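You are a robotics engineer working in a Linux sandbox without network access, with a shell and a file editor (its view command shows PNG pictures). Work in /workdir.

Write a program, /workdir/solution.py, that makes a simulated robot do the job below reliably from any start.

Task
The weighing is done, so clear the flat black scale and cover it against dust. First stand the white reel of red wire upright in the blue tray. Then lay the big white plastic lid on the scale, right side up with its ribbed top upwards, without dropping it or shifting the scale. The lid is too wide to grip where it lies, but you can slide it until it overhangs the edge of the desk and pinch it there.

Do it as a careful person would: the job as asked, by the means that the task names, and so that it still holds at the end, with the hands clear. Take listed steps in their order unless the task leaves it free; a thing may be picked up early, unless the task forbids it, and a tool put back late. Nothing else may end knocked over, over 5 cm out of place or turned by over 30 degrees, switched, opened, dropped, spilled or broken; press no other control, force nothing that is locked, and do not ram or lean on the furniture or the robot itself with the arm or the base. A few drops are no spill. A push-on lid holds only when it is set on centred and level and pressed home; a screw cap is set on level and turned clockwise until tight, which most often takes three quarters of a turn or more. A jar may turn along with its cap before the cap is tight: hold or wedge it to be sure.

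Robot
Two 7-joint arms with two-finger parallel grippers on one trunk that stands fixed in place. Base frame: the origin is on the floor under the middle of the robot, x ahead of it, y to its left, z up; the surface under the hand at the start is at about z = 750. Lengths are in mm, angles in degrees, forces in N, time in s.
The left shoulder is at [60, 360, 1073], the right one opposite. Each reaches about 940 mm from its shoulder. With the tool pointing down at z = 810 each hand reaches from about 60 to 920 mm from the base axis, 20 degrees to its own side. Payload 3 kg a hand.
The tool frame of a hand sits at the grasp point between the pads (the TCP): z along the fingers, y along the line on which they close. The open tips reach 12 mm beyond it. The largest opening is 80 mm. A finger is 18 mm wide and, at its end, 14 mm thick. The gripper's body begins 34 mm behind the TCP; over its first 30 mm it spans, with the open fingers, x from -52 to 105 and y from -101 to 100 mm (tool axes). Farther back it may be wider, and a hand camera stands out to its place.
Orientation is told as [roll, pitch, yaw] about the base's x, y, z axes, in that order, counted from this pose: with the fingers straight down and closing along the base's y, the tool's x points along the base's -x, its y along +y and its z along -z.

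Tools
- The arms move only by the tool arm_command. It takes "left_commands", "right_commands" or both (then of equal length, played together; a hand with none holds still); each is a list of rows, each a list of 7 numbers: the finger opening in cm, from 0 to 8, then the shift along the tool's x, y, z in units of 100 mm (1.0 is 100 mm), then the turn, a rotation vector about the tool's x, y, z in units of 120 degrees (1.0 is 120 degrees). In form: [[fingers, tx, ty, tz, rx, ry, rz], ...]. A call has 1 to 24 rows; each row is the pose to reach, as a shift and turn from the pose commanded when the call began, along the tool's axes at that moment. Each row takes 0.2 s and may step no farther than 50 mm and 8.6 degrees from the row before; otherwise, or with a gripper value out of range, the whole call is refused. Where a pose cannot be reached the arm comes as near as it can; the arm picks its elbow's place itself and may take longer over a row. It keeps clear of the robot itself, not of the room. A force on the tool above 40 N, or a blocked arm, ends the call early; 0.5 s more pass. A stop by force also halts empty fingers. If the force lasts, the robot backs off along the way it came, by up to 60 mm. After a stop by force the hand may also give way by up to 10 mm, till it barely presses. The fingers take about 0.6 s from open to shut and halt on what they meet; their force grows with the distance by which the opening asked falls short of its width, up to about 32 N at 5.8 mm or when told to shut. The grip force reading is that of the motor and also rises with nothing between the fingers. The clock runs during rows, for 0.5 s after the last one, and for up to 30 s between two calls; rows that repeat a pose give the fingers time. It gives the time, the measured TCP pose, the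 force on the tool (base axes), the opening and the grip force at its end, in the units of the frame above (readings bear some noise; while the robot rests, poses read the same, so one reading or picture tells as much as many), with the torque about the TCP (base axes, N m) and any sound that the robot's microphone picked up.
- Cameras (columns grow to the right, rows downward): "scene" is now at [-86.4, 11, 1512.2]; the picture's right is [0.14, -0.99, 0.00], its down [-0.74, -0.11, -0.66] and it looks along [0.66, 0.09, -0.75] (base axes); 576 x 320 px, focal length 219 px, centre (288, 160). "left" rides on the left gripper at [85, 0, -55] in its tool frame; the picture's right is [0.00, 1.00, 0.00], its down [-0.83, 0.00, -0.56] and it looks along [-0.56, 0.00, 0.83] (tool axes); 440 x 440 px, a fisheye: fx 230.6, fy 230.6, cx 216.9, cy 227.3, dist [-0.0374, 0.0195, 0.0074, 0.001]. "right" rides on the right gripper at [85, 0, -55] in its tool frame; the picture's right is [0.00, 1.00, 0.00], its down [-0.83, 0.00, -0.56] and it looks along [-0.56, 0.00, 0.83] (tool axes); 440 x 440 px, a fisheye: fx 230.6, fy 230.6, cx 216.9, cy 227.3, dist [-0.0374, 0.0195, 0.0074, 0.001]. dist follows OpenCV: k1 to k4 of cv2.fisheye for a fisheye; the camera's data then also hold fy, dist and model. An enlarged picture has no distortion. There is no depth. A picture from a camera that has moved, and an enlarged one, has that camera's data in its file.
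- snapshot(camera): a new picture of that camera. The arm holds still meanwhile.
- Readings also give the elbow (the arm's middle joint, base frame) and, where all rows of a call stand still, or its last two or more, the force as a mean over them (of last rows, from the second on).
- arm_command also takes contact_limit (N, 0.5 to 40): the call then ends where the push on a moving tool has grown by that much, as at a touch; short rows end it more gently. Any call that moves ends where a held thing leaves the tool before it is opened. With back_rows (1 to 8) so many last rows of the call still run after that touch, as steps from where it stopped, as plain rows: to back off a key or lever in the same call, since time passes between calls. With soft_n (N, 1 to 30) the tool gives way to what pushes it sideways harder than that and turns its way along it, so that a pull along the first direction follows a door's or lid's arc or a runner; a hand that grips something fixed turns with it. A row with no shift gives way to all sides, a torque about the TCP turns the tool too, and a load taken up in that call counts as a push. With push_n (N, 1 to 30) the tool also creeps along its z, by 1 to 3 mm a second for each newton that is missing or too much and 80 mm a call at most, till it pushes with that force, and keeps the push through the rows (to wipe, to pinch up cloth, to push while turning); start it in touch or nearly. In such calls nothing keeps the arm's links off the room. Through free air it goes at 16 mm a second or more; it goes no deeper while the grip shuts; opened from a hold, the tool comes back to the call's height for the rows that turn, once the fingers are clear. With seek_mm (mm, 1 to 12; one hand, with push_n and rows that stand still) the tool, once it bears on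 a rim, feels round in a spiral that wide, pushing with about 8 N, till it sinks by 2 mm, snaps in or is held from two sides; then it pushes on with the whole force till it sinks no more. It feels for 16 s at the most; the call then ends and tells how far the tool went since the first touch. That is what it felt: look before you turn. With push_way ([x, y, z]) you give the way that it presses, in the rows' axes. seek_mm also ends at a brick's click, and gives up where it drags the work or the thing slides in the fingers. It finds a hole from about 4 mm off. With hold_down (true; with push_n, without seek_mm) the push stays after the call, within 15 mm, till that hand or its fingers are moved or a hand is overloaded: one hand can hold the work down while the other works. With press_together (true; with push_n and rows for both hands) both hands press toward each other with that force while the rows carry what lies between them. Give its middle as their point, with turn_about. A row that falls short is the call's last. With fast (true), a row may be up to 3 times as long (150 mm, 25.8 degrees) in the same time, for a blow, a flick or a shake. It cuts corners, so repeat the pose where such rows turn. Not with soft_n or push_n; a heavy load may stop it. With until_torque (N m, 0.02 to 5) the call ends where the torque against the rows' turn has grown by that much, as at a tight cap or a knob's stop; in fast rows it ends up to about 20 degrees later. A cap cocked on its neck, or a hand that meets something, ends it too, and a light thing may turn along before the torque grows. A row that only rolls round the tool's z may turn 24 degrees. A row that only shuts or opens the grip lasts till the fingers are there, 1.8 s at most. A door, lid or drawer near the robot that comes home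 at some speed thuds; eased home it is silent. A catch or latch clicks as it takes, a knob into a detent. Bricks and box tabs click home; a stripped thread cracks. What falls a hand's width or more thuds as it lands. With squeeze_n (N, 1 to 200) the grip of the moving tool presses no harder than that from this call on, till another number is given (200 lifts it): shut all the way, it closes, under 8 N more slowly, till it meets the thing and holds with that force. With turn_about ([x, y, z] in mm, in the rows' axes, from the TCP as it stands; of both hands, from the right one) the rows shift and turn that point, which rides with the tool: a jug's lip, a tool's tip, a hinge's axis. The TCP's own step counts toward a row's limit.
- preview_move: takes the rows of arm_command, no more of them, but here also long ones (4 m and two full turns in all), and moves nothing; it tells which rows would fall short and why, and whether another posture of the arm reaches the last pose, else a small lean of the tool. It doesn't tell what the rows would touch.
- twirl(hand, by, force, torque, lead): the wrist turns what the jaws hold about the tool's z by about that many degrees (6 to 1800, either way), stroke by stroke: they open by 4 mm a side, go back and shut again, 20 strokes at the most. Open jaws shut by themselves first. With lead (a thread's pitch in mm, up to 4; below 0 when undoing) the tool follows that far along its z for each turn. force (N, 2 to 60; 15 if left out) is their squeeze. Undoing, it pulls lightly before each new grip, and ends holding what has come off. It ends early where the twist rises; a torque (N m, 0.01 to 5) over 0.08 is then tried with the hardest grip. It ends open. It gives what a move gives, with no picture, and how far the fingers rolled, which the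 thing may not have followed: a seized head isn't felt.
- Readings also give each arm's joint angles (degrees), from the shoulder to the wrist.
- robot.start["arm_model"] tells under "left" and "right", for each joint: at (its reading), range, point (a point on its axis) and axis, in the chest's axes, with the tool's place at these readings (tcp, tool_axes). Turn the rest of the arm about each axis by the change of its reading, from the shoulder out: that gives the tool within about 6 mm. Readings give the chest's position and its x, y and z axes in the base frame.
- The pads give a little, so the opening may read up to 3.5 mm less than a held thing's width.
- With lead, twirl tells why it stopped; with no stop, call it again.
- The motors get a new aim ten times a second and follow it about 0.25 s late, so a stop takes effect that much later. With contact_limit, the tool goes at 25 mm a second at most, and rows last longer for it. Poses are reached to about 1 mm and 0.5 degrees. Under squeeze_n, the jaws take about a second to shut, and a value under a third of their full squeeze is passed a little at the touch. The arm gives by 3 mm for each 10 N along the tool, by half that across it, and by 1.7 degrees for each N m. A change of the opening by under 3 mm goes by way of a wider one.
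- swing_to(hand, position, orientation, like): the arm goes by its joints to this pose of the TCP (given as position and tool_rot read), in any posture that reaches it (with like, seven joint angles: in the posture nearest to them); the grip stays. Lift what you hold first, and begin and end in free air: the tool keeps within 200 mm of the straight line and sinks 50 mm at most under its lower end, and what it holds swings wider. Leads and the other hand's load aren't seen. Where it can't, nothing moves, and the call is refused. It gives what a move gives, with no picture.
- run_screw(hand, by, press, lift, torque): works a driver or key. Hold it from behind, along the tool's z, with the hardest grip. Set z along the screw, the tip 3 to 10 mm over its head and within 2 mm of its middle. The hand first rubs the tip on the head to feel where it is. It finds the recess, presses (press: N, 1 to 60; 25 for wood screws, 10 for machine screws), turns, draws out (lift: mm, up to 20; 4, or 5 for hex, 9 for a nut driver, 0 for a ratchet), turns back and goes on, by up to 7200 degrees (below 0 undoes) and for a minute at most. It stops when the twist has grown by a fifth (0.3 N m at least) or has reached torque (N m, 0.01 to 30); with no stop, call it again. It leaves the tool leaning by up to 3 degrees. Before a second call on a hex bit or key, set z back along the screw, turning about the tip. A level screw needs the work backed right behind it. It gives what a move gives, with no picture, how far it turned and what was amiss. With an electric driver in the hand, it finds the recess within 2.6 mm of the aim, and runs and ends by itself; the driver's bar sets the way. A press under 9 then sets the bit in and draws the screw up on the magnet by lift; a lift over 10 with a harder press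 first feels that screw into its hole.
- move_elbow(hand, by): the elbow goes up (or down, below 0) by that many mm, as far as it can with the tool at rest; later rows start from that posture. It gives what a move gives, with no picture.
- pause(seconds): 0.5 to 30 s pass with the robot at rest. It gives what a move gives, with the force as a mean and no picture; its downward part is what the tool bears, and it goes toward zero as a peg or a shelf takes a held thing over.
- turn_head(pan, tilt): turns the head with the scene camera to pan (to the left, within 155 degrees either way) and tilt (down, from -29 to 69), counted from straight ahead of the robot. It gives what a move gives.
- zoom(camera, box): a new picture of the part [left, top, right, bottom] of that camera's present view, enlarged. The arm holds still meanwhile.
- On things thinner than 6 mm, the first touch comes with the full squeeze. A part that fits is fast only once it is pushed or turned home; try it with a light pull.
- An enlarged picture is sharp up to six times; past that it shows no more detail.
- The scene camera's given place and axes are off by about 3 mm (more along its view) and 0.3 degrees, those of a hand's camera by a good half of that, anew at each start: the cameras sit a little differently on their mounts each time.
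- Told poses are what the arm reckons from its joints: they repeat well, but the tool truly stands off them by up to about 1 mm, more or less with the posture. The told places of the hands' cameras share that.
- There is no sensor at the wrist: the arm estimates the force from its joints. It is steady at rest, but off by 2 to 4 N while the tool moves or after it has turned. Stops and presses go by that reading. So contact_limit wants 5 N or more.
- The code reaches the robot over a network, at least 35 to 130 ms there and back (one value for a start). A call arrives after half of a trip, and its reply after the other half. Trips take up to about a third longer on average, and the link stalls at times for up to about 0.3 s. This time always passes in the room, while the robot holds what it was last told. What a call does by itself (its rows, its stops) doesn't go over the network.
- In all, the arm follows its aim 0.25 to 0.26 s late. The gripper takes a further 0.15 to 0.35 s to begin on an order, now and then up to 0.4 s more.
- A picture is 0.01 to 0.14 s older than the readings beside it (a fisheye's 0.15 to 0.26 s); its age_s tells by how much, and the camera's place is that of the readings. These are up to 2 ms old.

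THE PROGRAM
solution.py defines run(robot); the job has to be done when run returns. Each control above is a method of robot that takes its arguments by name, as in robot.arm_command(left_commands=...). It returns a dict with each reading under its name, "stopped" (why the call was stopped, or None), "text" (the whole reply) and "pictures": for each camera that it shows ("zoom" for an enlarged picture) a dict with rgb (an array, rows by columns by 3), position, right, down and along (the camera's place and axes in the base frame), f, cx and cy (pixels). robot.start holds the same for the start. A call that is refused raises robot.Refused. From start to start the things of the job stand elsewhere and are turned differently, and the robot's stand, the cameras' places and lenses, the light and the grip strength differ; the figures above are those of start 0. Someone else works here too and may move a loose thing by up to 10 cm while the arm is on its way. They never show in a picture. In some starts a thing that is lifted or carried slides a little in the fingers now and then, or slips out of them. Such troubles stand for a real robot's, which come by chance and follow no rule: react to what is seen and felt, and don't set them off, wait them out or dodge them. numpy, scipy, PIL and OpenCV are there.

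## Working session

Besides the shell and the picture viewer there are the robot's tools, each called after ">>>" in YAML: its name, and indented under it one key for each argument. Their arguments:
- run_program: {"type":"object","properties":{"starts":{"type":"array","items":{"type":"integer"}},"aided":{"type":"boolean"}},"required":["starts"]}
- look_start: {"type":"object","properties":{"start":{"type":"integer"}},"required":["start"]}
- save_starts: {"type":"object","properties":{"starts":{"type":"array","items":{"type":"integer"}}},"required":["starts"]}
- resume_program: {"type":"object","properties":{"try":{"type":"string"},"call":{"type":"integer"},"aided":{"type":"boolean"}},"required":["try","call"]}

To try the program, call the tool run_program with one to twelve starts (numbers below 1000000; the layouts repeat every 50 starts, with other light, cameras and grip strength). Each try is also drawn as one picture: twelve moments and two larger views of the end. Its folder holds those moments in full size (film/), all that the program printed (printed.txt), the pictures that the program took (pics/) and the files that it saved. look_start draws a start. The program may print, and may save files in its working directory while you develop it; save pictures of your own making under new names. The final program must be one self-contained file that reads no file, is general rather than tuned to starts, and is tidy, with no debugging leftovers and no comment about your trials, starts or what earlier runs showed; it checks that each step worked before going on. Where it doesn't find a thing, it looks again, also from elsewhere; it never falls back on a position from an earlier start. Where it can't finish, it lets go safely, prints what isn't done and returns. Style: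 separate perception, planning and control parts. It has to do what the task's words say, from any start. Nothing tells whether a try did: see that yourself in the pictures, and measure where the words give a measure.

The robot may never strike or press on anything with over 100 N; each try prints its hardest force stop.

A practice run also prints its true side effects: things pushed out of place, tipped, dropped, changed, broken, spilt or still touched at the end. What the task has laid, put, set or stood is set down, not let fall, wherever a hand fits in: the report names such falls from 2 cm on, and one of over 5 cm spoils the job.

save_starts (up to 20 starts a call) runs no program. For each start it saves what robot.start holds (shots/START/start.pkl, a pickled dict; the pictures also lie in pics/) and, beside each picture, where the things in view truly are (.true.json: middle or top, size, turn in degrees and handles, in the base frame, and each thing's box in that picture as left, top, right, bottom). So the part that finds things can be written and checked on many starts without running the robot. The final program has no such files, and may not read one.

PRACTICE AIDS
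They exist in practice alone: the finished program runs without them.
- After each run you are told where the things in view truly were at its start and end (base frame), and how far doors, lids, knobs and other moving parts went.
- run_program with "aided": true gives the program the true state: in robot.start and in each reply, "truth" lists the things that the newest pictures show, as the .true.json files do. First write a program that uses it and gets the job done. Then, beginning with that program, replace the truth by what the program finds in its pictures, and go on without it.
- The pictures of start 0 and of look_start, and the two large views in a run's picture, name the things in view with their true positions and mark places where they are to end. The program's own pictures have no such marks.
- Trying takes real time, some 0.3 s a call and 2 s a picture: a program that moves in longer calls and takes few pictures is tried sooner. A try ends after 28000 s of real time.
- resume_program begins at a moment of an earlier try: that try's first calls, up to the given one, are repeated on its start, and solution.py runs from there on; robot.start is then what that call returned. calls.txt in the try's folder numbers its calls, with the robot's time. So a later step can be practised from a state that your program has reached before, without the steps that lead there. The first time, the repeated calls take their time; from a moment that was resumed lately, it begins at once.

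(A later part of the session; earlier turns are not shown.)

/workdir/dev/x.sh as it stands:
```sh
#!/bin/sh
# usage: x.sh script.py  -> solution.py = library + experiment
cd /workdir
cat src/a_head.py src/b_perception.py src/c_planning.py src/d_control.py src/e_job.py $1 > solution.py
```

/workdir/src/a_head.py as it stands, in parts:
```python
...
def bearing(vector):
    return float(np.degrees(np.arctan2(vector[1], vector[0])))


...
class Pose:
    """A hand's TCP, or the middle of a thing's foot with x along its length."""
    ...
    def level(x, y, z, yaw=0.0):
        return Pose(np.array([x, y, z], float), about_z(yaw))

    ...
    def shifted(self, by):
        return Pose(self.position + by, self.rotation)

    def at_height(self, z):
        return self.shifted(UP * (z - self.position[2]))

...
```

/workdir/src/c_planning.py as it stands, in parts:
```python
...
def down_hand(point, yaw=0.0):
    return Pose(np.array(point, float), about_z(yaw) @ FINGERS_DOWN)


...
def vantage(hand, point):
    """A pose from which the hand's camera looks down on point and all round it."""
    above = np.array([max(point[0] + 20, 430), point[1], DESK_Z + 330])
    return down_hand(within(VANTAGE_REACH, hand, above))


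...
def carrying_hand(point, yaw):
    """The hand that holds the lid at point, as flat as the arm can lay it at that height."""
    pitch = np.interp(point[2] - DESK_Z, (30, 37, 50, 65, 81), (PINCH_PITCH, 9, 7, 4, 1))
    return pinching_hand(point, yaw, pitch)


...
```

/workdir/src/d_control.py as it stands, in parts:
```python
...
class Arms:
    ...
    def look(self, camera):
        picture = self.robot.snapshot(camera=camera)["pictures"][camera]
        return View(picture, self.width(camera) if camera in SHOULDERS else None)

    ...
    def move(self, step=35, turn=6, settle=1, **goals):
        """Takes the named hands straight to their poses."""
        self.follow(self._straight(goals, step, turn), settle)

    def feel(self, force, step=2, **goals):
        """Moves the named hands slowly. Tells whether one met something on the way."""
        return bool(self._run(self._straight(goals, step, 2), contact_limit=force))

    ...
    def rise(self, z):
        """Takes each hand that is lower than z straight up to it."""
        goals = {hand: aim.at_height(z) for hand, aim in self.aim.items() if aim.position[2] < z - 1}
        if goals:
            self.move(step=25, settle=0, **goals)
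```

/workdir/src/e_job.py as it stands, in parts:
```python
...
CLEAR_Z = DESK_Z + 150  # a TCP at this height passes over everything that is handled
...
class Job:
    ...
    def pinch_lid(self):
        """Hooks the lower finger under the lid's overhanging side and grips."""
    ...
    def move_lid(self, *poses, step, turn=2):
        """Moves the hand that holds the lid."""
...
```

```bash
cd /workdir; tail -14 runs/027_start29/log.txt | cut -c1-200; sed -n '/^8[0-9] \|^9[0-9] \|^10[0-9] \|^11[0-9] /p' runs/027_start10/log.txt | grep -v "snapshot\|views_over" | cut -c1-220; grep -c . runs/027_start10/log.txt; grep "touchfit\|shove\|drag" runs/027_start10/log.txt | grep -v snapshot | cut -c1-240
cat > dev/e2.py <<'E'
def run(robot):
    j=Job(robot); a=j.arms
    for i in range(22):
        a.feel(right=a.aim['right'].shifted([3,0,0]),force=12,step=1.5)
        r=a.reading; print(r['right_position'][0], r['right_wrist_force'], [l for l in r['text'].split('\n') if 'heard' in l], end='; ')
E
dev/x.sh dev/e2.py
```

```text
99 t175 move<point_right_hand_down<centre_lid r [349.9, 59.3, 900.2] w80.0 g0 F[0.0, 0.4, 1.3] q[59, 13, 11, 140, -96, 61, -119]  
100 t180 reach<point_right_hand_down<centre_lid r [406.3, 99.9, 949.7] w80.0 g0 F[0.2, 1.4, -1.7] q[53, 13, 0, 120, 0, 46, 53]  
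101 t182 move<views_over<find_lid r [537.8, 191.4, 1080.2] w80.0 g0 F[1.5, 0.9, -0.7] q[49, 35, 0, 66, 0, 78, 49]  
102 snapshot right look<views_over<find_lid
     lid ([553.6, 236.7, 754.5], 90.6, 'tilt 0.7 seen 1.00 sup 1.00 spr 0.34') ('TRUE', [555.0, 236.0, 764.0], -89.0, 1, [751.0, 778.0])
103 t184 move<centre_lid<cover_scale r [378.4, 235.2, 900.7] w80.0 g0 F[1.2, -0.4, -1.3] q[61, 32, 0, 97, 0, 49, 62]  
104 t186 move<centre_lid<cover_scale r [378.4, 235.1, 803.6] w80.0 g0 F[0.9, 1.8, -0.7] q[61, 42, 0, 96, 0, 40, 62]  
105 t188 feel<centre_lid<cover_scale r [378.7, 235.8, 768.7] w80.0 g0 F[0.2, -1.0, -0.7] q[61, 46, 0, 95, 0, 37, 62]  
106 t192 feel<centre_lid<cover_scale r [444.2, 232.7, 768.4] w80.0 g0 F[0.1, 1.2, -0.7] q[56, 51, 0, 86, 0, 42, 57]  heard: click
107 t193 move<centre_lid<cover_scale r [427.2, 233.8, 768.5] w80.0 g0 F[-0.6, -0.8, -0.5] q[57, 50, 0, 88, 0, 41, 58]  
108 t195 move<rise<centre_lid r [428.0, 232.8, 901.0] w80.0 g0 F[0.4, 0.2, -0.3] q[57, 36, 0, 90, 0, 52, 58]  
109 t197 move<views_over<find_lid r [564.2, 167.1, 1080.5] w80.0 g0 F[-2.0, 0.3, 0.7] q[46, 35, -1, 66, 0, 78, 46]  
110 snapshot right look<views_over<find_lid
     lid ([602.0, 232.7, 754.0], 89.7, 'tilt 0.9 seen 1.00 sup 1.00 spr 0.32') ('TRUE', [603.0, 232.0, 764.0], -90.0, 1, [750.0, 778.0])
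81 t112 move<shove_lid<slide_lid_out l [391.3, 78.0, 769.7] w79.9 g0 F[-0.2, 2.6, -0.2] q[32, 21, 5, 147, -10, 11, 0] | r [634.9, -255.4, 769.7] w79.9 g0 F[-1.0, -1.5, -0.2] q[16, 35, -6, 117, 8, 26, 52]  
82 t113 slide_lid<shove_lid<slide_lid_out l [376.6, 65.8, 769.9] w79.9 g0 F[0.8, 1.6, -2.1] q[35, 21, 5, 147, -10, 11, 5] | r [637.4, -254.0, 769.8] w79.9 g0 F[-2.4, -0.6, -0.3] q[16, 35, -5, 117, 7, 27, 50]  
83 t114 move<shove_lid<slide_lid_out l [367.3, 74.2, 769.9] w79.9 g0 F[1.0, 0.5, -1.5] q[35, 20, 5, 150, -10, 9, 5] | r [646.7, -264.0, 769.5] w79.9 g0 F[-2.3, 1.1, -0.7] q[15, 36, -5, 115, 7, 28, 49]  
84 t116 move<rise<slide_lid_out l [366.5, 74.8, 900.5] w79.9 g0 F[0.8, 1.0, -0.6] q[31, -3, 12, 152, 1, 31, -3] | r [646.0, -264.2, 899.0] w79.9 g0 F[-2.2, -0.9, 1.1] q[17, 21, -7, 117, 4, 41, 51]  
85 t119 move<slide_lid_out<cover_scale l [576.0, 220.3, 1080.4] w79.9 g0 F[0.6, 0.7, -1.3] q[15, -2, 0, 120, 0, 62, 15]  
88 t124 move<pinch_lid<cover_scale l [449.6, 539.9, 1100.5] w79.9 g0 F[1.3, 2.7, 1.3] q[0, -23, -22, 137, -10, 65, -16]  
89 t126 move<pinch_lid<cover_scale r [450.6, -99.6, 950.2] w79.9 g0 F[-3.3, -0.7, -0.7] q[27, -2, 5, 141, 1, 40, 32]  
90 t130 reach<pinch_lid<cover_scale r [340.2, 40.1, 900.2] w79.9 g0 F[-1.0, -1.5, 1.2] q[71, 14, 3, 143, -99, 71, -112]  
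93 t137 move<pinch_lid<cover_scale r [364.7, -85.3, 842.1] w79.9 g0 F[-0.5, 0.3, 0.7] q[58, 7, -4, 155, -110, 47, -108]  
96 t138 move<pinch_lid<cover_scale r [364.6, -84.8, 842.3] w79.9 g0 F[-1.9, 0.2, 1.5] q[58, 7, -4, 155, -110, 47, -108]  
97 t142 feel<pinch_lid<cover_scale r [364.8, -84.8, 772.5] w79.9 g0 F[-1.3, -1.2, 1.0] q[61, 22, -5, 150, -116, 50, -96]  
98 t144 move<pinch_lid<cover_scale r [383.8, -85.8, 773.2] w79.9 g0 F[0.9, -1.0, 0.5] q[69, 34, -4, 147, -112, 77, -87]  
99 t150 grip<pinch_lid<cover_scale r [383.9, -85.9, 773.0] w15.5 g6 F[0.6, -0.6, -0.5] q[69, 35, -4, 146, -111, 77, -87]  
100 t151 grip<pinch_lid<cover_scale r [384.3, -86.0, 773.4] w14.8 g37 F[2.2, -0.5, 1.3] q[69, 35, -4, 146, -111, 78, -87]  
101 t153 move<move_lid<carry_lid r [384.6, -85.8, 799.7] w9.7 g38 F[-0.7, -0.5, -0.9] q[71, 32, -4, 148, -110, 81, -88]  
102 t154 move<move_lid<carry_lid r [383.9, -86.2, 826.1] w8.3 g38 F[1.7, -1.1, -2.7] q[72, 30, -4, 150, -109, 85, -88]  
105 t156 move<move_lid<carry_lid r [384.6, -86.1, 829.4] w8.3 g38 F[1.8, -2.4, -1.8] q[72, 29, -5, 150, -109, 86, -89]  
108 t162 move<move_lid<carry_lid r [382.7, 184.3, 829.5] w8.3 g38 F[-0.5, -0.1, -2.4] q[76, 46, 0, 108, -101, 83, -114]  
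111 t166 move<move_lid<lay_lid_down r [393.4, 184.6, 814.7] w8.3 g38 F[-1.1, 0.0, -3.2] q[75, 48, 0, 107, -101, 80, -114]  
112 t167 move<move_lid<lay_lid_down r [390.4, 184.4, 800.4] w8.6 g38 F[0.0, -0.2, 3.3] q[75, 49, 0, 106, -100, 80, -114]  
113 t169 move<move_lid<lay_lid_down r [386.2, 184.5, 787.9] w9.4 g38 F[1.8, 0.1, 3.4] q[74, 50, 1, 105, -100, 79, -114]  
114 t170 move<move_lid<lay_lid_down r [382.3, 184.7, 780.5] w10.4 g38 F[2.1, 0.8, 3.8] q[74, 50, 1, 105, -99, 77, -114]  
115 t173 ease_open<lay_lid_down<cover_scale r [381.6, 184.7, 780.6] w14.0 g1 F[0.1, -1.0, -1.5] q[75, 51, 1, 104, -100, 79, -114]  right hand out of reach, approached as far as the arm can: row 1 (row 1: the arm can't ta
116 t174 grip<lay_lid_down<cover_scale r [381.8, 184.8, 781.1] w79.9 g0 F[-0.6, -0.7, -0.3] q[75, 51, 1, 104, -100, 79, -114]  
119 t178 move<lay_lid_down<cover_scale r [357.9, 184.5, 772.8] w79.9 g0 F[-1.6, -1.3, -1.4] q[63, 42, 8, 110, -91, 55, -124]  
168
32 t52 move<shove_lid<slide_lid_out l [496.1, 24.5, 900.6] w79.9 g0 F[0.3, 0.4, -2.0] q[17, 15, 19, 126, -8, 38, -25] | r [616.4, -396.7, 898.8] w79.9 g0 F[3.5, -4.7, 1.6] q[12, 16, -16, 125, 7, 39, 59]  
33 t54 move<shove_lid<slide_lid_out l [495.7, 25.1, 805.1] w79.9 g0 F[-1.0, -0.8, -1.6] q[21, 27, 15, 126, -15, 27, -20] | r [615.6, -396.5, 803.8] w79.9 g0 F[3.9, -3.2, 1.8] q[11, 28, -14, 124, 15, 28, 54]  
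     touchfit [ 2.4 -0.7 -0. ] seen 0.32 sup 0.95 spr 0.51
36 t56 feel<shove_lid<slide_lid_out l [496.3, 24.7, 770.3] w79.9 g0 F[-2.0, 0.9, -0.8] q[22, 32, 13, 124, -17, 24, -18] | r [615.7, -396.1, 768.9] w79.9 g0 F[0.4, 1.7, -2.2] q[10, 33, -12, 123, 17, 24, 52]  
     touchfit [ 2.  -0.2  1.2] seen 0.25 sup 0.76 spr 0.54
39 t58 move<shove_lid<slide_lid_out l [500.5, 13.4, 770.6] w79.9 g0 F[0.0, -0.4, -0.4] q[23, 33, 13, 122, -17, 25, -18] | r [611.6, -384.5, 769.2] w79.9 g0 F[1.3, -1.3, -0.3] q[11, 33, -12, 124, 17, 24, 53]  
40 t62 slide_lid<shove_lid<slide_lid_out l [375.4, 66.3, 770.5] w79.9 g0 F[-4.2, 4.2, 1.9] q[33, 21, 7, 147, -14, 11, 8] | r [637.4, -254.9, 769.6] w79.9 g0 F[2.7, -2.7, -1.4] q[18, 36, -7, 117, 10, 27, 47]  
41 t63 move<shove_lid<slide_lid_out l [367.6, 74.9, 770.1] w79.9 g0 F[0.2, 2.1, -0.9] q[33, 20, 6, 150, -14, 10, 9] | r [646.3, -263.6, 769.2] w79.9 g0 F[-0.1, -0.2, -0.3] q[17, 37, -7, 115, 10, 28, 47]  
46 t72 move<shove_lid<slide_lid_out l [388.4, 89.7, 900.3] w79.9 g0 F[-0.5, 0.8, -0.2] q[25, -2, 14, 151, 1, 31, -10] | r [644.1, -267.5, 899.2] w79.9 g0 F[0.1, -0.4, -1.1] q[18, 20, -9, 117, 5, 41, 54]  
47 t74 move<shove_lid<slide_lid_out l [388.4, 89.6, 804.6] w79.9 g0 F[-0.6, 1.2, 0.6] q[26, 14, 11, 150, -9, 15, -2] | r [643.5, -266.8, 803.8] w79.9 g0 F[-0.7, 1.3, -1.4] q[17, 32, -7, 117, 8, 31, 52]  
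     touchfit [ 1.6 -1.  -0.3] seen 0.32 sup 0.89 spr 0.54
50 t76 feel<shove_lid<slide_lid_out l [388.4, 90.2, 770.3] w79.9 g0 F[0.6, 0.0, 0.0] q[29, 20, 7, 149, -13, 10, 0] | r [643.5, -266.5, 769.2] w79.9 g0 F[2.0, -0.9, 1.5] q[16, 36, -6, 116, 9, 28, 51]  
     touchfit [-0.1  0.6  1.9] seen 0.24 sup 0.88 spr 0.60
53 t77 move<shove_lid<slide_lid_out l [397.3, 80.4, 769.8] w79.9 g0 F[0.2, 0.2, -1.7] q[29, 21, 7, 146, -13, 12, 0] | r [635.0, -256.3, 769.4] w79.9 g0 F[-1.2, 0.1, 1.6] q[17, 35, -6, 117, 9, 27, 52]  
54 t79 slide_lid<shove_lid<slide_lid_out l [376.2, 65.9, 770.2] w79.9 g0 F[0.5, 1.7, -1.2] q[33, 21, 6, 147, -12, 11, 6] | r [637.0, -254.7, 769.4] w79.9 g0 F[0.1, 0.5, 0.7] q[16, 36, -6, 117, 8, 27, 49]  
55 t80 move<shove_lid<slide_lid_out l [367.1, 74.5, 770.4] w79.9 g0 F[0.0, 1.0, -1.7] q[33, 20, 6, 150, -12, 10, 7] | r [646.3, -263.8, 769.5] w79.9 g0 F[-0.3, -0.2, 0.0] q[15, 36, -6, 115, 8, 28, 48]  
60 t90 move<shove_lid<slide_lid_out l [383.3, 86.0, 900.2] w79.9 g0 F[-0.9, 1.4, 1.2] q[26, -3, 14, 151, 1, 31, -8] | r [644.8, -266.3, 898.7] w79.9 g0 F[-0.5, 0.9, 1.1] q[19, 21, -10, 117, 6, 41, 53]  
61 t91 move<shove_lid<slide_lid_out l [383.1, 86.4, 805.1] w79.9 g0 F[-1.8, 0.4, -2.9] q[27, 14, 11, 150, -10, 15, 0] | r [644.4, -266.5, 804.5] w79.9 g0 F[-0.5, 0.0, 2.0] q[17, 32, -8, 117, 8, 31, 51]  
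     touchfit [ 2.5 -1.4 -2.1] seen 0.32 sup 0.91 spr 0.57
64 t93 feel<shove_lid<slide_lid_out l [383.8, 86.2, 770.3] w79.9 g0 F[2.4, -0.4, 2.3] q[30, 20, 7, 149, -14, 10, 3] | r [645.0, -265.9, 769.7] w79.9 g0 F[0.0, 0.0, 0.3] q[16, 36, -7, 115, 9, 28, 50]  
     touchfit [-2.4  2.6  3.5] seen 0.23 sup 0.89 spr 0.69
67 t95 move<shove_lid<slide_lid_out l [391.5, 76.1, 769.9] w79.9 g0 F[2.2, -0.3, 1.2] q[30, 21, 7, 146, -14, 11, 3] | r [636.6, -256.2, 769.1] w79.9 g0 F[0.1, -0.4, -0.5] q[18, 35, -7, 117, 9, 27, 51]  
68 t96 slide_lid<shove_lid<slide_lid_out l [376.3, 65.9, 770.3] w79.9 g0 F[2.1, -0.1, 2.0] q[33, 21, 6, 147, -13, 11, 7] | r [636.9, -254.9, 769.1] w79.9 g0 F[1.4, -2.7, -2.0] q[17, 36, -6, 117, 9, 27, 49]  
69 t97 move<shove_lid<slide_lid_out l [367.2, 74.2, 770.1] w79.9 g0 F[2.5, -0.2, 1.5] q[33, 20, 6, 150, -13, 10, 8] | r [646.2, -263.9, 769.4] w79.9 g0 F[0.0, -2.5, -2.0] q[16, 36, -6, 115, 9, 28, 48]  
74 t107 move<shove_lid<slide_lid_out l [382.6, 87.2, 900.4] w79.9 g0 F[0.6, 0.4, 1.4] q[25, -3, 14, 151, 1, 31, -9] | r [644.2, -266.1, 899.1] w79.9 g0 F[1.2, 0.3, -0.9] q[17, 20, -8, 118, 5, 41, 53]  
75 t108 move<shove_lid<slide_lid_out l [382.9, 87.5, 805.4] w79.9 g0 F[0.0, -0.7, 3.0] q[29, 13, 8, 151, -7, 15, -2] | r [644.1, -265.8, 804.6] w79.9 g0 F[1.3, 0.2, 0.6] q[16, 31, -6, 117, 7, 31, 52]  
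     touchfit [ 1.  -0.8  0.4] seen 0.31 sup 0.91 spr 0.55
78 t110 feel<shove_lid<slide_lid_out l [383.3, 87.5, 769.7] w79.9 g0 F[-0.1, 0.9, -1.5] q[32, 20, 5, 149, -11, 10, 0] | r [644.1, -265.1, 769.6] w79.9 g0 F[0.4, -1.7, -1.0] q[15, 36, -6, 116, 8, 27, 51]  
     touchfit [-3.9  3.9  5.1] seen 0.22 sup 0.90 spr 0.73
81 t112 move<shove_lid<slide_lid_out l [391.3, 78.0, 769.7] w79.9 g0 F[-0.2, 2.6, -0.2] q[32, 21, 5, 147, -10, 11, 0] | r [634.9, -255.4, 769.7] w79.9 g0 F[-1.0, -1.5, -0.2] q[16, 35, -6, 117, 8, 26, 52]  
82 t113 slide_lid<shove_lid<slide_lid_out l [376.6, 65.8, 769.9] w79.9 g0 F[0.8, 1.6, -2.1] q[35, 21, 5, 147, -10, 11, 5] | r [637.4, -254.0, 769.8] w79.9 g0 F[-2.4, -0.6, -0.3] q[16, 35, -5, 117, 7, 27, 50]  
83 t114 move<shove_lid<slide_lid_out l [367.3, 74.2, 769.9] w79.9 g0 F[1.0, 0.5, -1.5] q[35, 20, 5, 150, -10, 9, 5] | r [646.7, -264.0, 769.5] w79.9 g0 F[-2.3, 1.1, -0.7] q[15, 36, -5, 115, 7, 28, 49]  
```

>>> resume_program:
  try: "027_start29"
  call: 105

```text
start 29: the program ran to its end; ended at 209 s after 22 calls; force stops 0; side effects: none; picture: runs/028_start29/film.png
truly, at the start (base frame, mm): red wire reel middle [610.0, 252.0, 791.0], turned -90.0 degrees; blue board tray top [890.0, 0.0, 752.0], turned -90.0 degrees; box lid middle [615.0, -101.0, 762.0], turned -3.0 degrees; parts scale middle [610.0, 270.0, 759.0], turned 180.0 degrees; parts scale tare button middle [555.0, 356.0, 769.0], slid to -0.0 (shut 0.0, open 2.0); pliers middle [743.0, 518.0, 758.0], turned -84.0 degrees
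truly, at the end (base frame, mm): red wire reel middle [883.0, -6.0, 775.0], turned -115.0 degrees; box lid middle [603.0, 233.0, 764.0], turned -90.0 degrees; parts scale middle [610.0, 270.0, 759.0], turned 180.0 degrees; parts scale tare button middle [555.0, 356.0, 769.0], slid to 0.3 (shut 0.0, open 2.0); pliers middle [743.0, 518.0, 758.0], turned -84.0 degrees
truly, parts that move: parts scale tare button slides from 0 (shut) to 2 (open) mm: -0 at the start, -0 to 0.4 on the way, 0.3 at the end; bench supply voltage knob turns from 0 (shut) to 270 (open) degrees: 0 at the start, 0 to 0 on the way, 0 at the end; bench supply current limit knob turns from 0 (shut) to 270 (open) degrees: 135 at the start, 135 to 135 on the way, 135 at the end; kit tester function knob turns from 0 (shut) to 270 (open) degrees: 0 at the start, 0 to 0 on the way, 0 at the end
381.3 [-0.6, 0.9, -0.3] []; 385.0 [0.9, -1.9, -0.1] []; 387.4 [-1.5, 1.9, 0.7] []; 389.9 [1.1, 0.5, -1.1] []; 393.0 [-1.4, -0.5, -0.4] []; 395.9 [-0.9, -0.9, 0.7] []; 399.4 [-1.0, 0.0, -0.3] []; 401.8 [0.3, 0.8, 0.1] []; 405.3 [-0.9, 0.9, 0.3] []; 408.7 [-0.3, -0.6, 0.6] []; 411.2 [-0.6, 0.8, -0.2] []; 414.9 [-0.9, -0.7, 0.7] []; 417.3 [-1.0, 0.8, -1.3] []; 420.6 [0.0, 0.0, 0.3] []; 423.1 [0.5, 0.7, -0.5] []; 426.1 [-0.6, 0.6, 0.0] []; 429.1 [0.7, -0.4, 0.3] []; 432.4 [-2.3, -0.1, 0.9] []; 435.0 [0.7, 1.1, -0.9] []; 438.3 [-0.4, -2.4, 0.7] []; 440.6 [-0.8, 0.1, 0.4] []; 444.4 [0.0, 0.4, -1.4] [];
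```

```bash
cd /workdir; for r in 027_start10 027_start8 027_start29 027_start22; do echo $r; awk '/pinch_lid/{exit} /cover_scale/{f=1} f' runs/$r/log.txt | grep "^     lid\|slide_lid<\|edge\|  scale" | cut -c1-200; done
cat > dev/e2.py <<'E'
def run(robot):
    j=Job(robot); a=j.arms
    j.scale=Pose.level(609,269,750,90); j.edge=Pose.level(450,269,750,0); j.tray=Pose.level(890,0,750,90); j.lid=Pose.level(603,233,750,90)
    a.rise(CLEAR_Z)
    # pull back slowly from the far side
    p=down_hand([603+150+22,150,768]); a.move(left=down_hand([603+150+22,233,900])); 
    p=down_hand([603+150+22,233,768]); a.feel(left=p,force=8,step=5)
    for i in range(19): a.feel(left=a.aim['left'].shifted([-3,0,0]),force=12,step=1.5); print([l for l in a.reading['text'].split('\n') if 'heard' in l],end='')
    a.rise(CLEAR_Z); j.lid=Pose.level(560,233,750,90)
    j.pinch_lid(); print(a.reading['text'][-200:])
    hand=a.aim['right']; yaw=bearing(hand.rotation[:,2])
    j.move_lid(*(carrying_hand(hand.at_height(750+h).position,yaw) for h in (50,80)),step=8); print(a.reading['text'][-100:])
    j.move_lid(carrying_hand(a.aim['right'].position+[0,-200,0],yaw),step=15)
    a.move(left=vantage('left',[600,330])); a.look('left')
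E
dev/x.sh dev/e2.py
```

```text
027_start10
     lid ([556.2, -186.0, 751.4], 66.4, 'tilt 0.6 seen 1.00 sup 0.99 spr 0.34') ('TRUE', [559.0, -188.0, 762.0], -114.0, 0, [750.0, 773.0])
     scale ([556.4, 220.1, 750.9], 90.0, 'tilt 0.0 seen 1.00 sup 0.96 spr 0.39') ('TRUE', [560.0, 220.0, 759.0], 180.0, 0, [750.0, 768.0])
     edge ([397.9, 220.1, 750.0], 0.01)
40 t62 slide_lid<shove_lid<slide_lid_out l [375.4, 66.3, 770.5] w79.9 g0 F[-4.2, 4.2, 1.9] q[33, 21, 7, 147, -14, 11, 8] | r [637.4, -254.9, 769.6] w79.9 g0 F[2.7, -2.7, -1.4] q[18, 36, -7, 117, 10, 2
     lid ([516.2, -88.4, 751.2], 86.1, 'tilt 0.7 seen 1.00 sup 1.00 spr 0.37') ('TRUE', [519.0, -90.0, 762.0], -94.0, 0, [750.0, 773.0])
54 t79 slide_lid<shove_lid<slide_lid_out l [376.2, 65.9, 770.2] w79.9 g0 F[0.5, 1.7, -1.2] q[33, 21, 6, 147, -12, 11, 6] | r [637.0, -254.7, 769.4] w79.9 g0 F[0.1, 0.5, 0.7] q[16, 36, -6, 117, 8, 27, 
     lid ([514.3, -90.3, 751.3], 87.1, 'tilt 0.6 seen 1.00 sup 1.00 spr 0.37') ('TRUE', [516.0, -92.0, 762.0], -93.0, 0, [750.0, 773.0])
68 t96 slide_lid<shove_lid<slide_lid_out l [376.3, 65.9, 770.3] w79.9 g0 F[2.1, -0.1, 2.0] q[33, 21, 6, 147, -13, 11, 7] | r [636.9, -254.9, 769.1] w79.9 g0 F[1.4, -2.7, -2.0] q[17, 36, -6, 117, 9, 27
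     lid ([513.7, -89.3, 750.7], 87.0, 'tilt 0.7 seen 1.00 sup 1.00 spr 0.37') ('TRUE', [516.0, -92.0, 762.0], -93.0, 0, [750.0, 773.0])
82 t113 slide_lid<shove_lid<slide_lid_out l [376.6, 65.8, 769.9] w79.9 g0 F[0.8, 1.6, -2.1] q[35, 21, 5, 147, -10, 11, 5] | r [637.4, -254.0, 769.8] w79.9 g0 F[-2.4, -0.6, -0.3] q[16, 35, -5, 117, 7, 
     lid ([512.6, -89.6, 751.0], 87.4, 'tilt 0.7 seen 1.00 sup 1.00 spr 0.37') ('TRUE', [515.0, -92.0, 762.0], -93.0, 0, [750.0, 773.0])
027_start8
     lid ([477.2, -206.6, 750.3], -0.5, 'tilt 0.3 seen 1.00 sup 1.00 spr 0.30') ('TRUE', [477.0, -207.0, 762.0], 179.0, 0, [750.0, 773.0])
     scale ([508.8, 169.5, 749.3], 90.3, 'tilt 0.0 seen 1.00 sup 1.00 spr 0.37') ('TRUE', [510.0, 170.0, 759.0], 180.0, 0, [750.0, 768.0])
     edge ([350.3, 169.5, 750.0], -0.02)
40 t64 slide_lid<shove_lid<slide_lid_out l [474.4, 9.3, 769.8] w80.0 g0 F[-1.9, 5.0, 1.1] q[12, 34, 24, 125, -32, 26, -30] | r [491.8, -406.8, 771.6] w80.0 g0 F[1.5, -5.2, 0.1] q[16, 22, -17, 146, 27,
41 t67 slide_lid<shove_lid<slide_lid_out l [576.1, -4.6, 770.4] w80.0 g0 F[1.0, 4.8, -1.3] q[7, 46, 29, 105, -35, 38, -64] | r [397.3, -382.0, 771.6] w80.0 g0 F[1.2, -4.0, 2.1] q[21, 15, -14, 161, 42,
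     lid ([485.1, -193.1, 750.5], -71.0, 'tilt 0.3 seen 1.00 sup 1.00 spr 0.34') ('TRUE', [485.0, -193.0, 762.0], 109.0, 0, [750.0, 773.0])
55 t93 slide_lid<shove_lid<slide_lid_out l [328.2, 15.3, 769.9] w80.0 g0 F[-3.8, 2.1, 0.6] q[14, 26, 29, 144, -45, 17, 39] | r [588.7, -307.3, 771.8] w80.0 g0 F[-0.3, -0.9, 0.0] q[22, 30, -14, 128, 18
     lid ([457.5, -154.0, 750.7], -87.7, 'tilt 0.5 seen 1.00 sup 1.00 spr 0.37') ('TRUE', [457.0, -154.0, 762.0], 92.0, 0, [750.0, 773.0])
027_start29
     lid ([613.3, -100.7, 751.0], 176.7, 'tilt 0.3 seen 1.00 sup 0.99 spr 0.30') ('TRUE', [615.0, -101.0, 762.0], -3.0, 0, [750.0, 773.0])
     scale None ('TRUE', [610.0, 270.0, 759.0], 180.0, 0, [750.0, 768.0])
     scale None ('TRUE', [610.0, 270.0, 759.0], 180.0, 0, [750.0, 768.0])
     scale ([605.5, 268.1, 749.4], 89.9, 'tilt 0.0 seen 1.00 sup 0.99 spr 0.42') ('TRUE', [610.0, 270.0, 759.0], 180.0, 0, [750.0, 768.0])
     edge ([446.9, 268.1, 750.0], -0.92)
47 t74 slide_lid<shove_lid<slide_lid_out l [596.8, 112.2, 769.8] w80.0 g0 F[-0.6, 3.2, -0.3] q[2, 39, 21, 115, -27, 30, -53] | r [594.9, -304.3, 769.9] w80.0 g0 F[2.6, -3.1, -0.3] q[8, 30, -1, 128, 2,
48 t79 slide_lid<shove_lid<slide_lid_out l [714.7, 68.3, 770.7] w80.0 g0 F[3.1, 1.2, -1.4] q[2, 57, 28, 81, -32, 48, -95] | r [446.9, -252.0, 769.4] w80.0 g0 F[-0.1, -4.4, 0.0] q[27, 19, -8, 153, 16, 
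     lid ([579.0, -91.1, 751.2], 94.2, 'tilt 0.6 seen 1.00 sup 1.00 spr 0.37') ('TRUE', [580.0, -92.0, 762.0], -86.0, 0, [750.0, 773.0])
62 t101 slide_lid<shove_lid<slide_lid_out l [423.0, 115.3, 770.4] w80.0 g0 F[-0.1, 0.2, -1.4] q[10, 23, 17, 145, -30, 14, 10] | r [679.0, -209.9, 769.9] w80.0 g0 F[1.0, -0.3, -0.4] q[29, 43, -15, 105,
     lid ([547.9, -52.5, 752.0], 90.8, 'tilt 0.5 seen 1.00 sup 1.00 spr 0.38') ('TRUE', [550.0, -53.0, 762.0], -89.0, 0, [750.0, 773.0])
027_start22
     lid ([508.9, -290.1, 749.8], 88.8, 'tilt 4.9 seen 1.00 sup 1.00 spr 0.37') ('TRUE', [508.0, -289.0, 761.0], 89.0, 5, [730.0, 791.0])
     scale ([560.7, 169.4, 750.5], 90.0, 'tilt 0.0 seen 1.00 sup 1.00 spr 0.35') ('TRUE', [560.0, 170.0, 759.0], 180.0, 0, [750.0, 768.0])
     edge ([401.3, 169.4, 750.0], 0.1)
40 t60 slide_lid<drag_lid<slide_lid_out r [553.2, -248.9, 782.4] w80.0 g0 F[-0.4, 0.4, -0.1] q[17, 25, -4, 134, 5, 19, 8] stopped in row 5 (right hand): the force on the tool passed its limit at 40 N 
     lid ([513.6, -280.7, 751.3], 88.6, 'tilt 0.4 seen 1.00 sup 1.00 spr 0.37') ('TRUE', [513.0, -279.0, 762.0], 88.0, 0, [750.0, 773.0])
     scale ([560.0, 169.6, 750.8], 90.2, 'tilt 0.0 seen 1.00 sup 0.97 spr 0.40') ('TRUE', [560.0, 170.0, 759.0], 180.0, 0, [750.0, 768.0])
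     edge ([401.4, 169.6, 750.0], 0.06)
55 t84 slide_lid<shove_lid<slide_lid_out l [379.8, 14.3, 770.9] w80.0 g0 F[-1.9, 0.2, 1.3] q[27, 25, 16, 140, -24, 16, 19] | r [641.8, -305.2, 770.4] w80.0 g0 F[1.2, -1.1, 0.1] q[17, 36, -11, 117, 13,
     lid ([509.5, -151.7, 751.6], 91.8, 'tilt 0.5 seen 1.00 sup 1.00 spr 0.37') ('TRUE', [510.0, -151.0, 762.0], 92.0, 0, [750.0, 773.0])
```

>>> resume_program:
  try: "027_start29"
  call: 107

```text
start 29: the program ran to its end; ended at 264 s after 42 calls; force stops 0; side effects: white box lid is still touched; picture: runs/029_start29/film.png
truly, at the start (base frame, mm): red wire reel middle [610.0, 252.0, 791.0], turned -90.0 degrees; blue board tray top [890.0, 0.0, 752.0], turned -90.0 degrees; box lid middle [615.0, -101.0, 762.0], turned -3.0 degrees; parts scale middle [610.0, 270.0, 759.0], turned 180.0 degrees; parts scale tare button middle [555.0, 356.0, 769.0], slid to -0.0 (shut 0.0, open 2.0); pliers middle [743.0, 518.0, 758.0], turned -84.0 degrees
truly, at the end (base frame, mm): red wire reel middle [883.0, -6.0, 775.0], turned -115.0 degrees; blue board tray top [890.0, 0.0, 752.0], turned -90.0 degrees; box lid middle [557.0, 33.0, 810.0], turned -89.0 degrees; parts scale middle [610.0, 270.0, 759.0], turned -180.0 degrees; parts scale tare button middle [555.0, 356.0, 769.0], slid to -0.0 (shut 0.0, open 2.0); pliers middle [743.0, 518.0, 758.0], turned -84.0 degrees; bench supply current limit knob middle [946.0, 345.0, 812.0], turned to 135.0 degrees (shut 0.0, open 270.0); bench supply voltage knob middle [946.0, 296.0, 812.0], turned to 0.0 degrees (shut 0.0, open 270.0); cross screwdriver middle [895.0, 480.0, 765.0], turned -86.0 degrees
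truly, parts that move: parts scale tare button slides from 0 (shut) to 2 (open) mm: -0 at the start, -0 to -0 on the way, -0 at the end; bench supply voltage knob turns from 0 (shut) to 270 (open) degrees: 0 at the start, 0 to 0 on the way, 0 at the end; bench supply current limit knob turns from 0 (shut) to 270 (open) degrees: 135 at the start, 135 to 135 on the way, 135 at the end; kit tester function knob turns from 0 (shut) to 270 (open) degrees: 0 at the start, 0 to 0 on the way, 0 at the end; tone generator pitch knob turns from 0 (shut) to 270 (open) degrees: 0 at the start, 0 to 0 on the way, 0 at the end
[][][][][][][][][][][][][][][][][][][]
right joints allow a turn about the tool's z of: [260.0, -90.0]
chest position: [-0.1, 0.1, 1072.9]
chest axes: [[1.0, 0.0, 0.0001], [0.0, 1.0, 0.0], [-0.0001, 0.0, 1.0]]
head pan, tilt: [-4.6, 45.7]
1072.9]
chest axes: [[1.0, 0.0, 0.0], [0.0, 1.0, 0.0], [0.0, 0.0, 1.0]]
head pan, tilt: [-4.6, 45.7]
```

```bash
cd /workdir/runs/029_start29; f=$(ls pics/*left.png | tail -1); python - "$f" <<'E'
import cv2,sys
i=cv2.imread(sys.argv[1]); cv2.imwrite('/workdir/dev/m.png',cv2.resize(i[80:330,100:350],None,fx=3.5,fy=3.5,interpolation=cv2.INTER_CUBIC))
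E
```

```text
(no output)
```

View /workdir/dev/m.png

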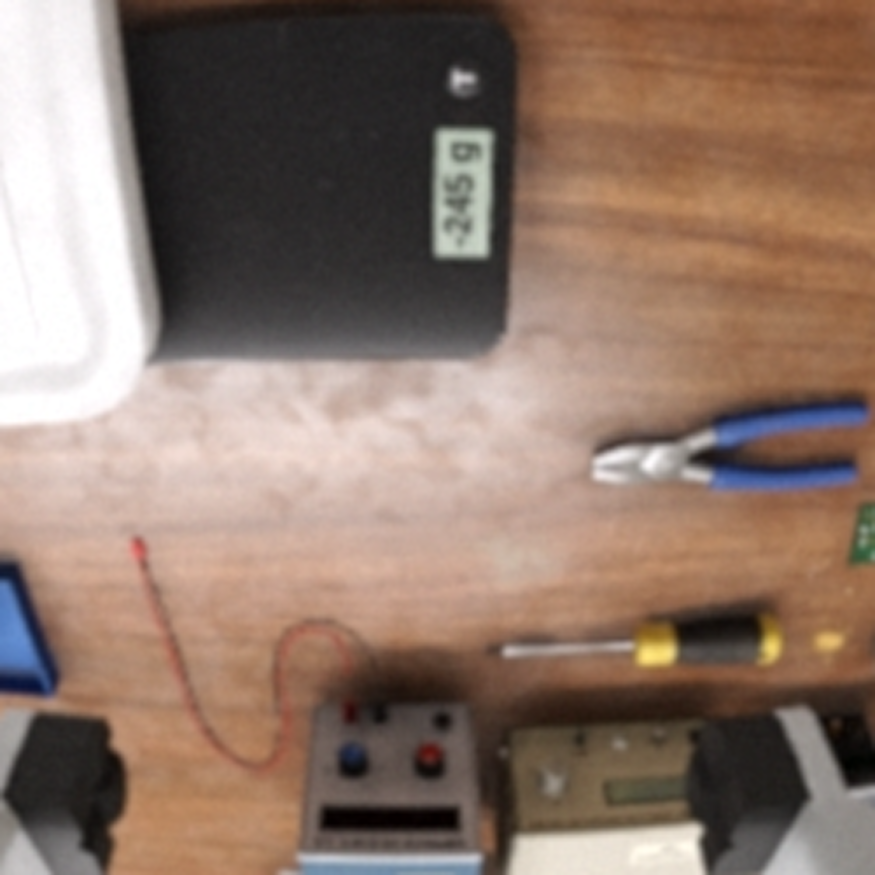

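```bash
cd /workdir; ls; ls src dev; wc -l src/*; cat dev/build.sh; cat dev/x.sh
```

```text
dev
pics
runs
shots
solution.py
src
start0
dev:
D.npy
base.py
base2.py
base3.py
build.sh
colors.py
e1.py
e2.py
geo.py
k1.py
k2.py
kin.py
lib.py
m.png
mont.py
summ.py
t1.py
t2.py
t3.py
t4.py
t5.py
t6.py
t7.py
x.sh

src:
a_head.py
b_perception.py
c_planning.py
d_control.py
e_job.py
z_dev.py
   94 src/a_head.py
  331 src/b_perception.py
  293 src/c_planning.py
  123 src/d_control.py
  402 src/e_job.py
   48 src/z_dev.py
 1291 total
#!/bin/sh
cd /workdir
cat src/a_head.py src/b_perception.py src/c_planning.py src/d_control.py src/e_job.py > solution.py
[ "$1" = final ] || cat src/z_dev.py >> solution.py
python -c "import ast;ast.parse(open('solution.py').read())"
#!/bin/sh
# usage: x.sh script.py  -> solution.py = library + experiment
cd /workdir
cat src/a_head.py src/b_perception.py src/c_planning.py src/d_control.py src/e_job.py $1 > solution.py
```

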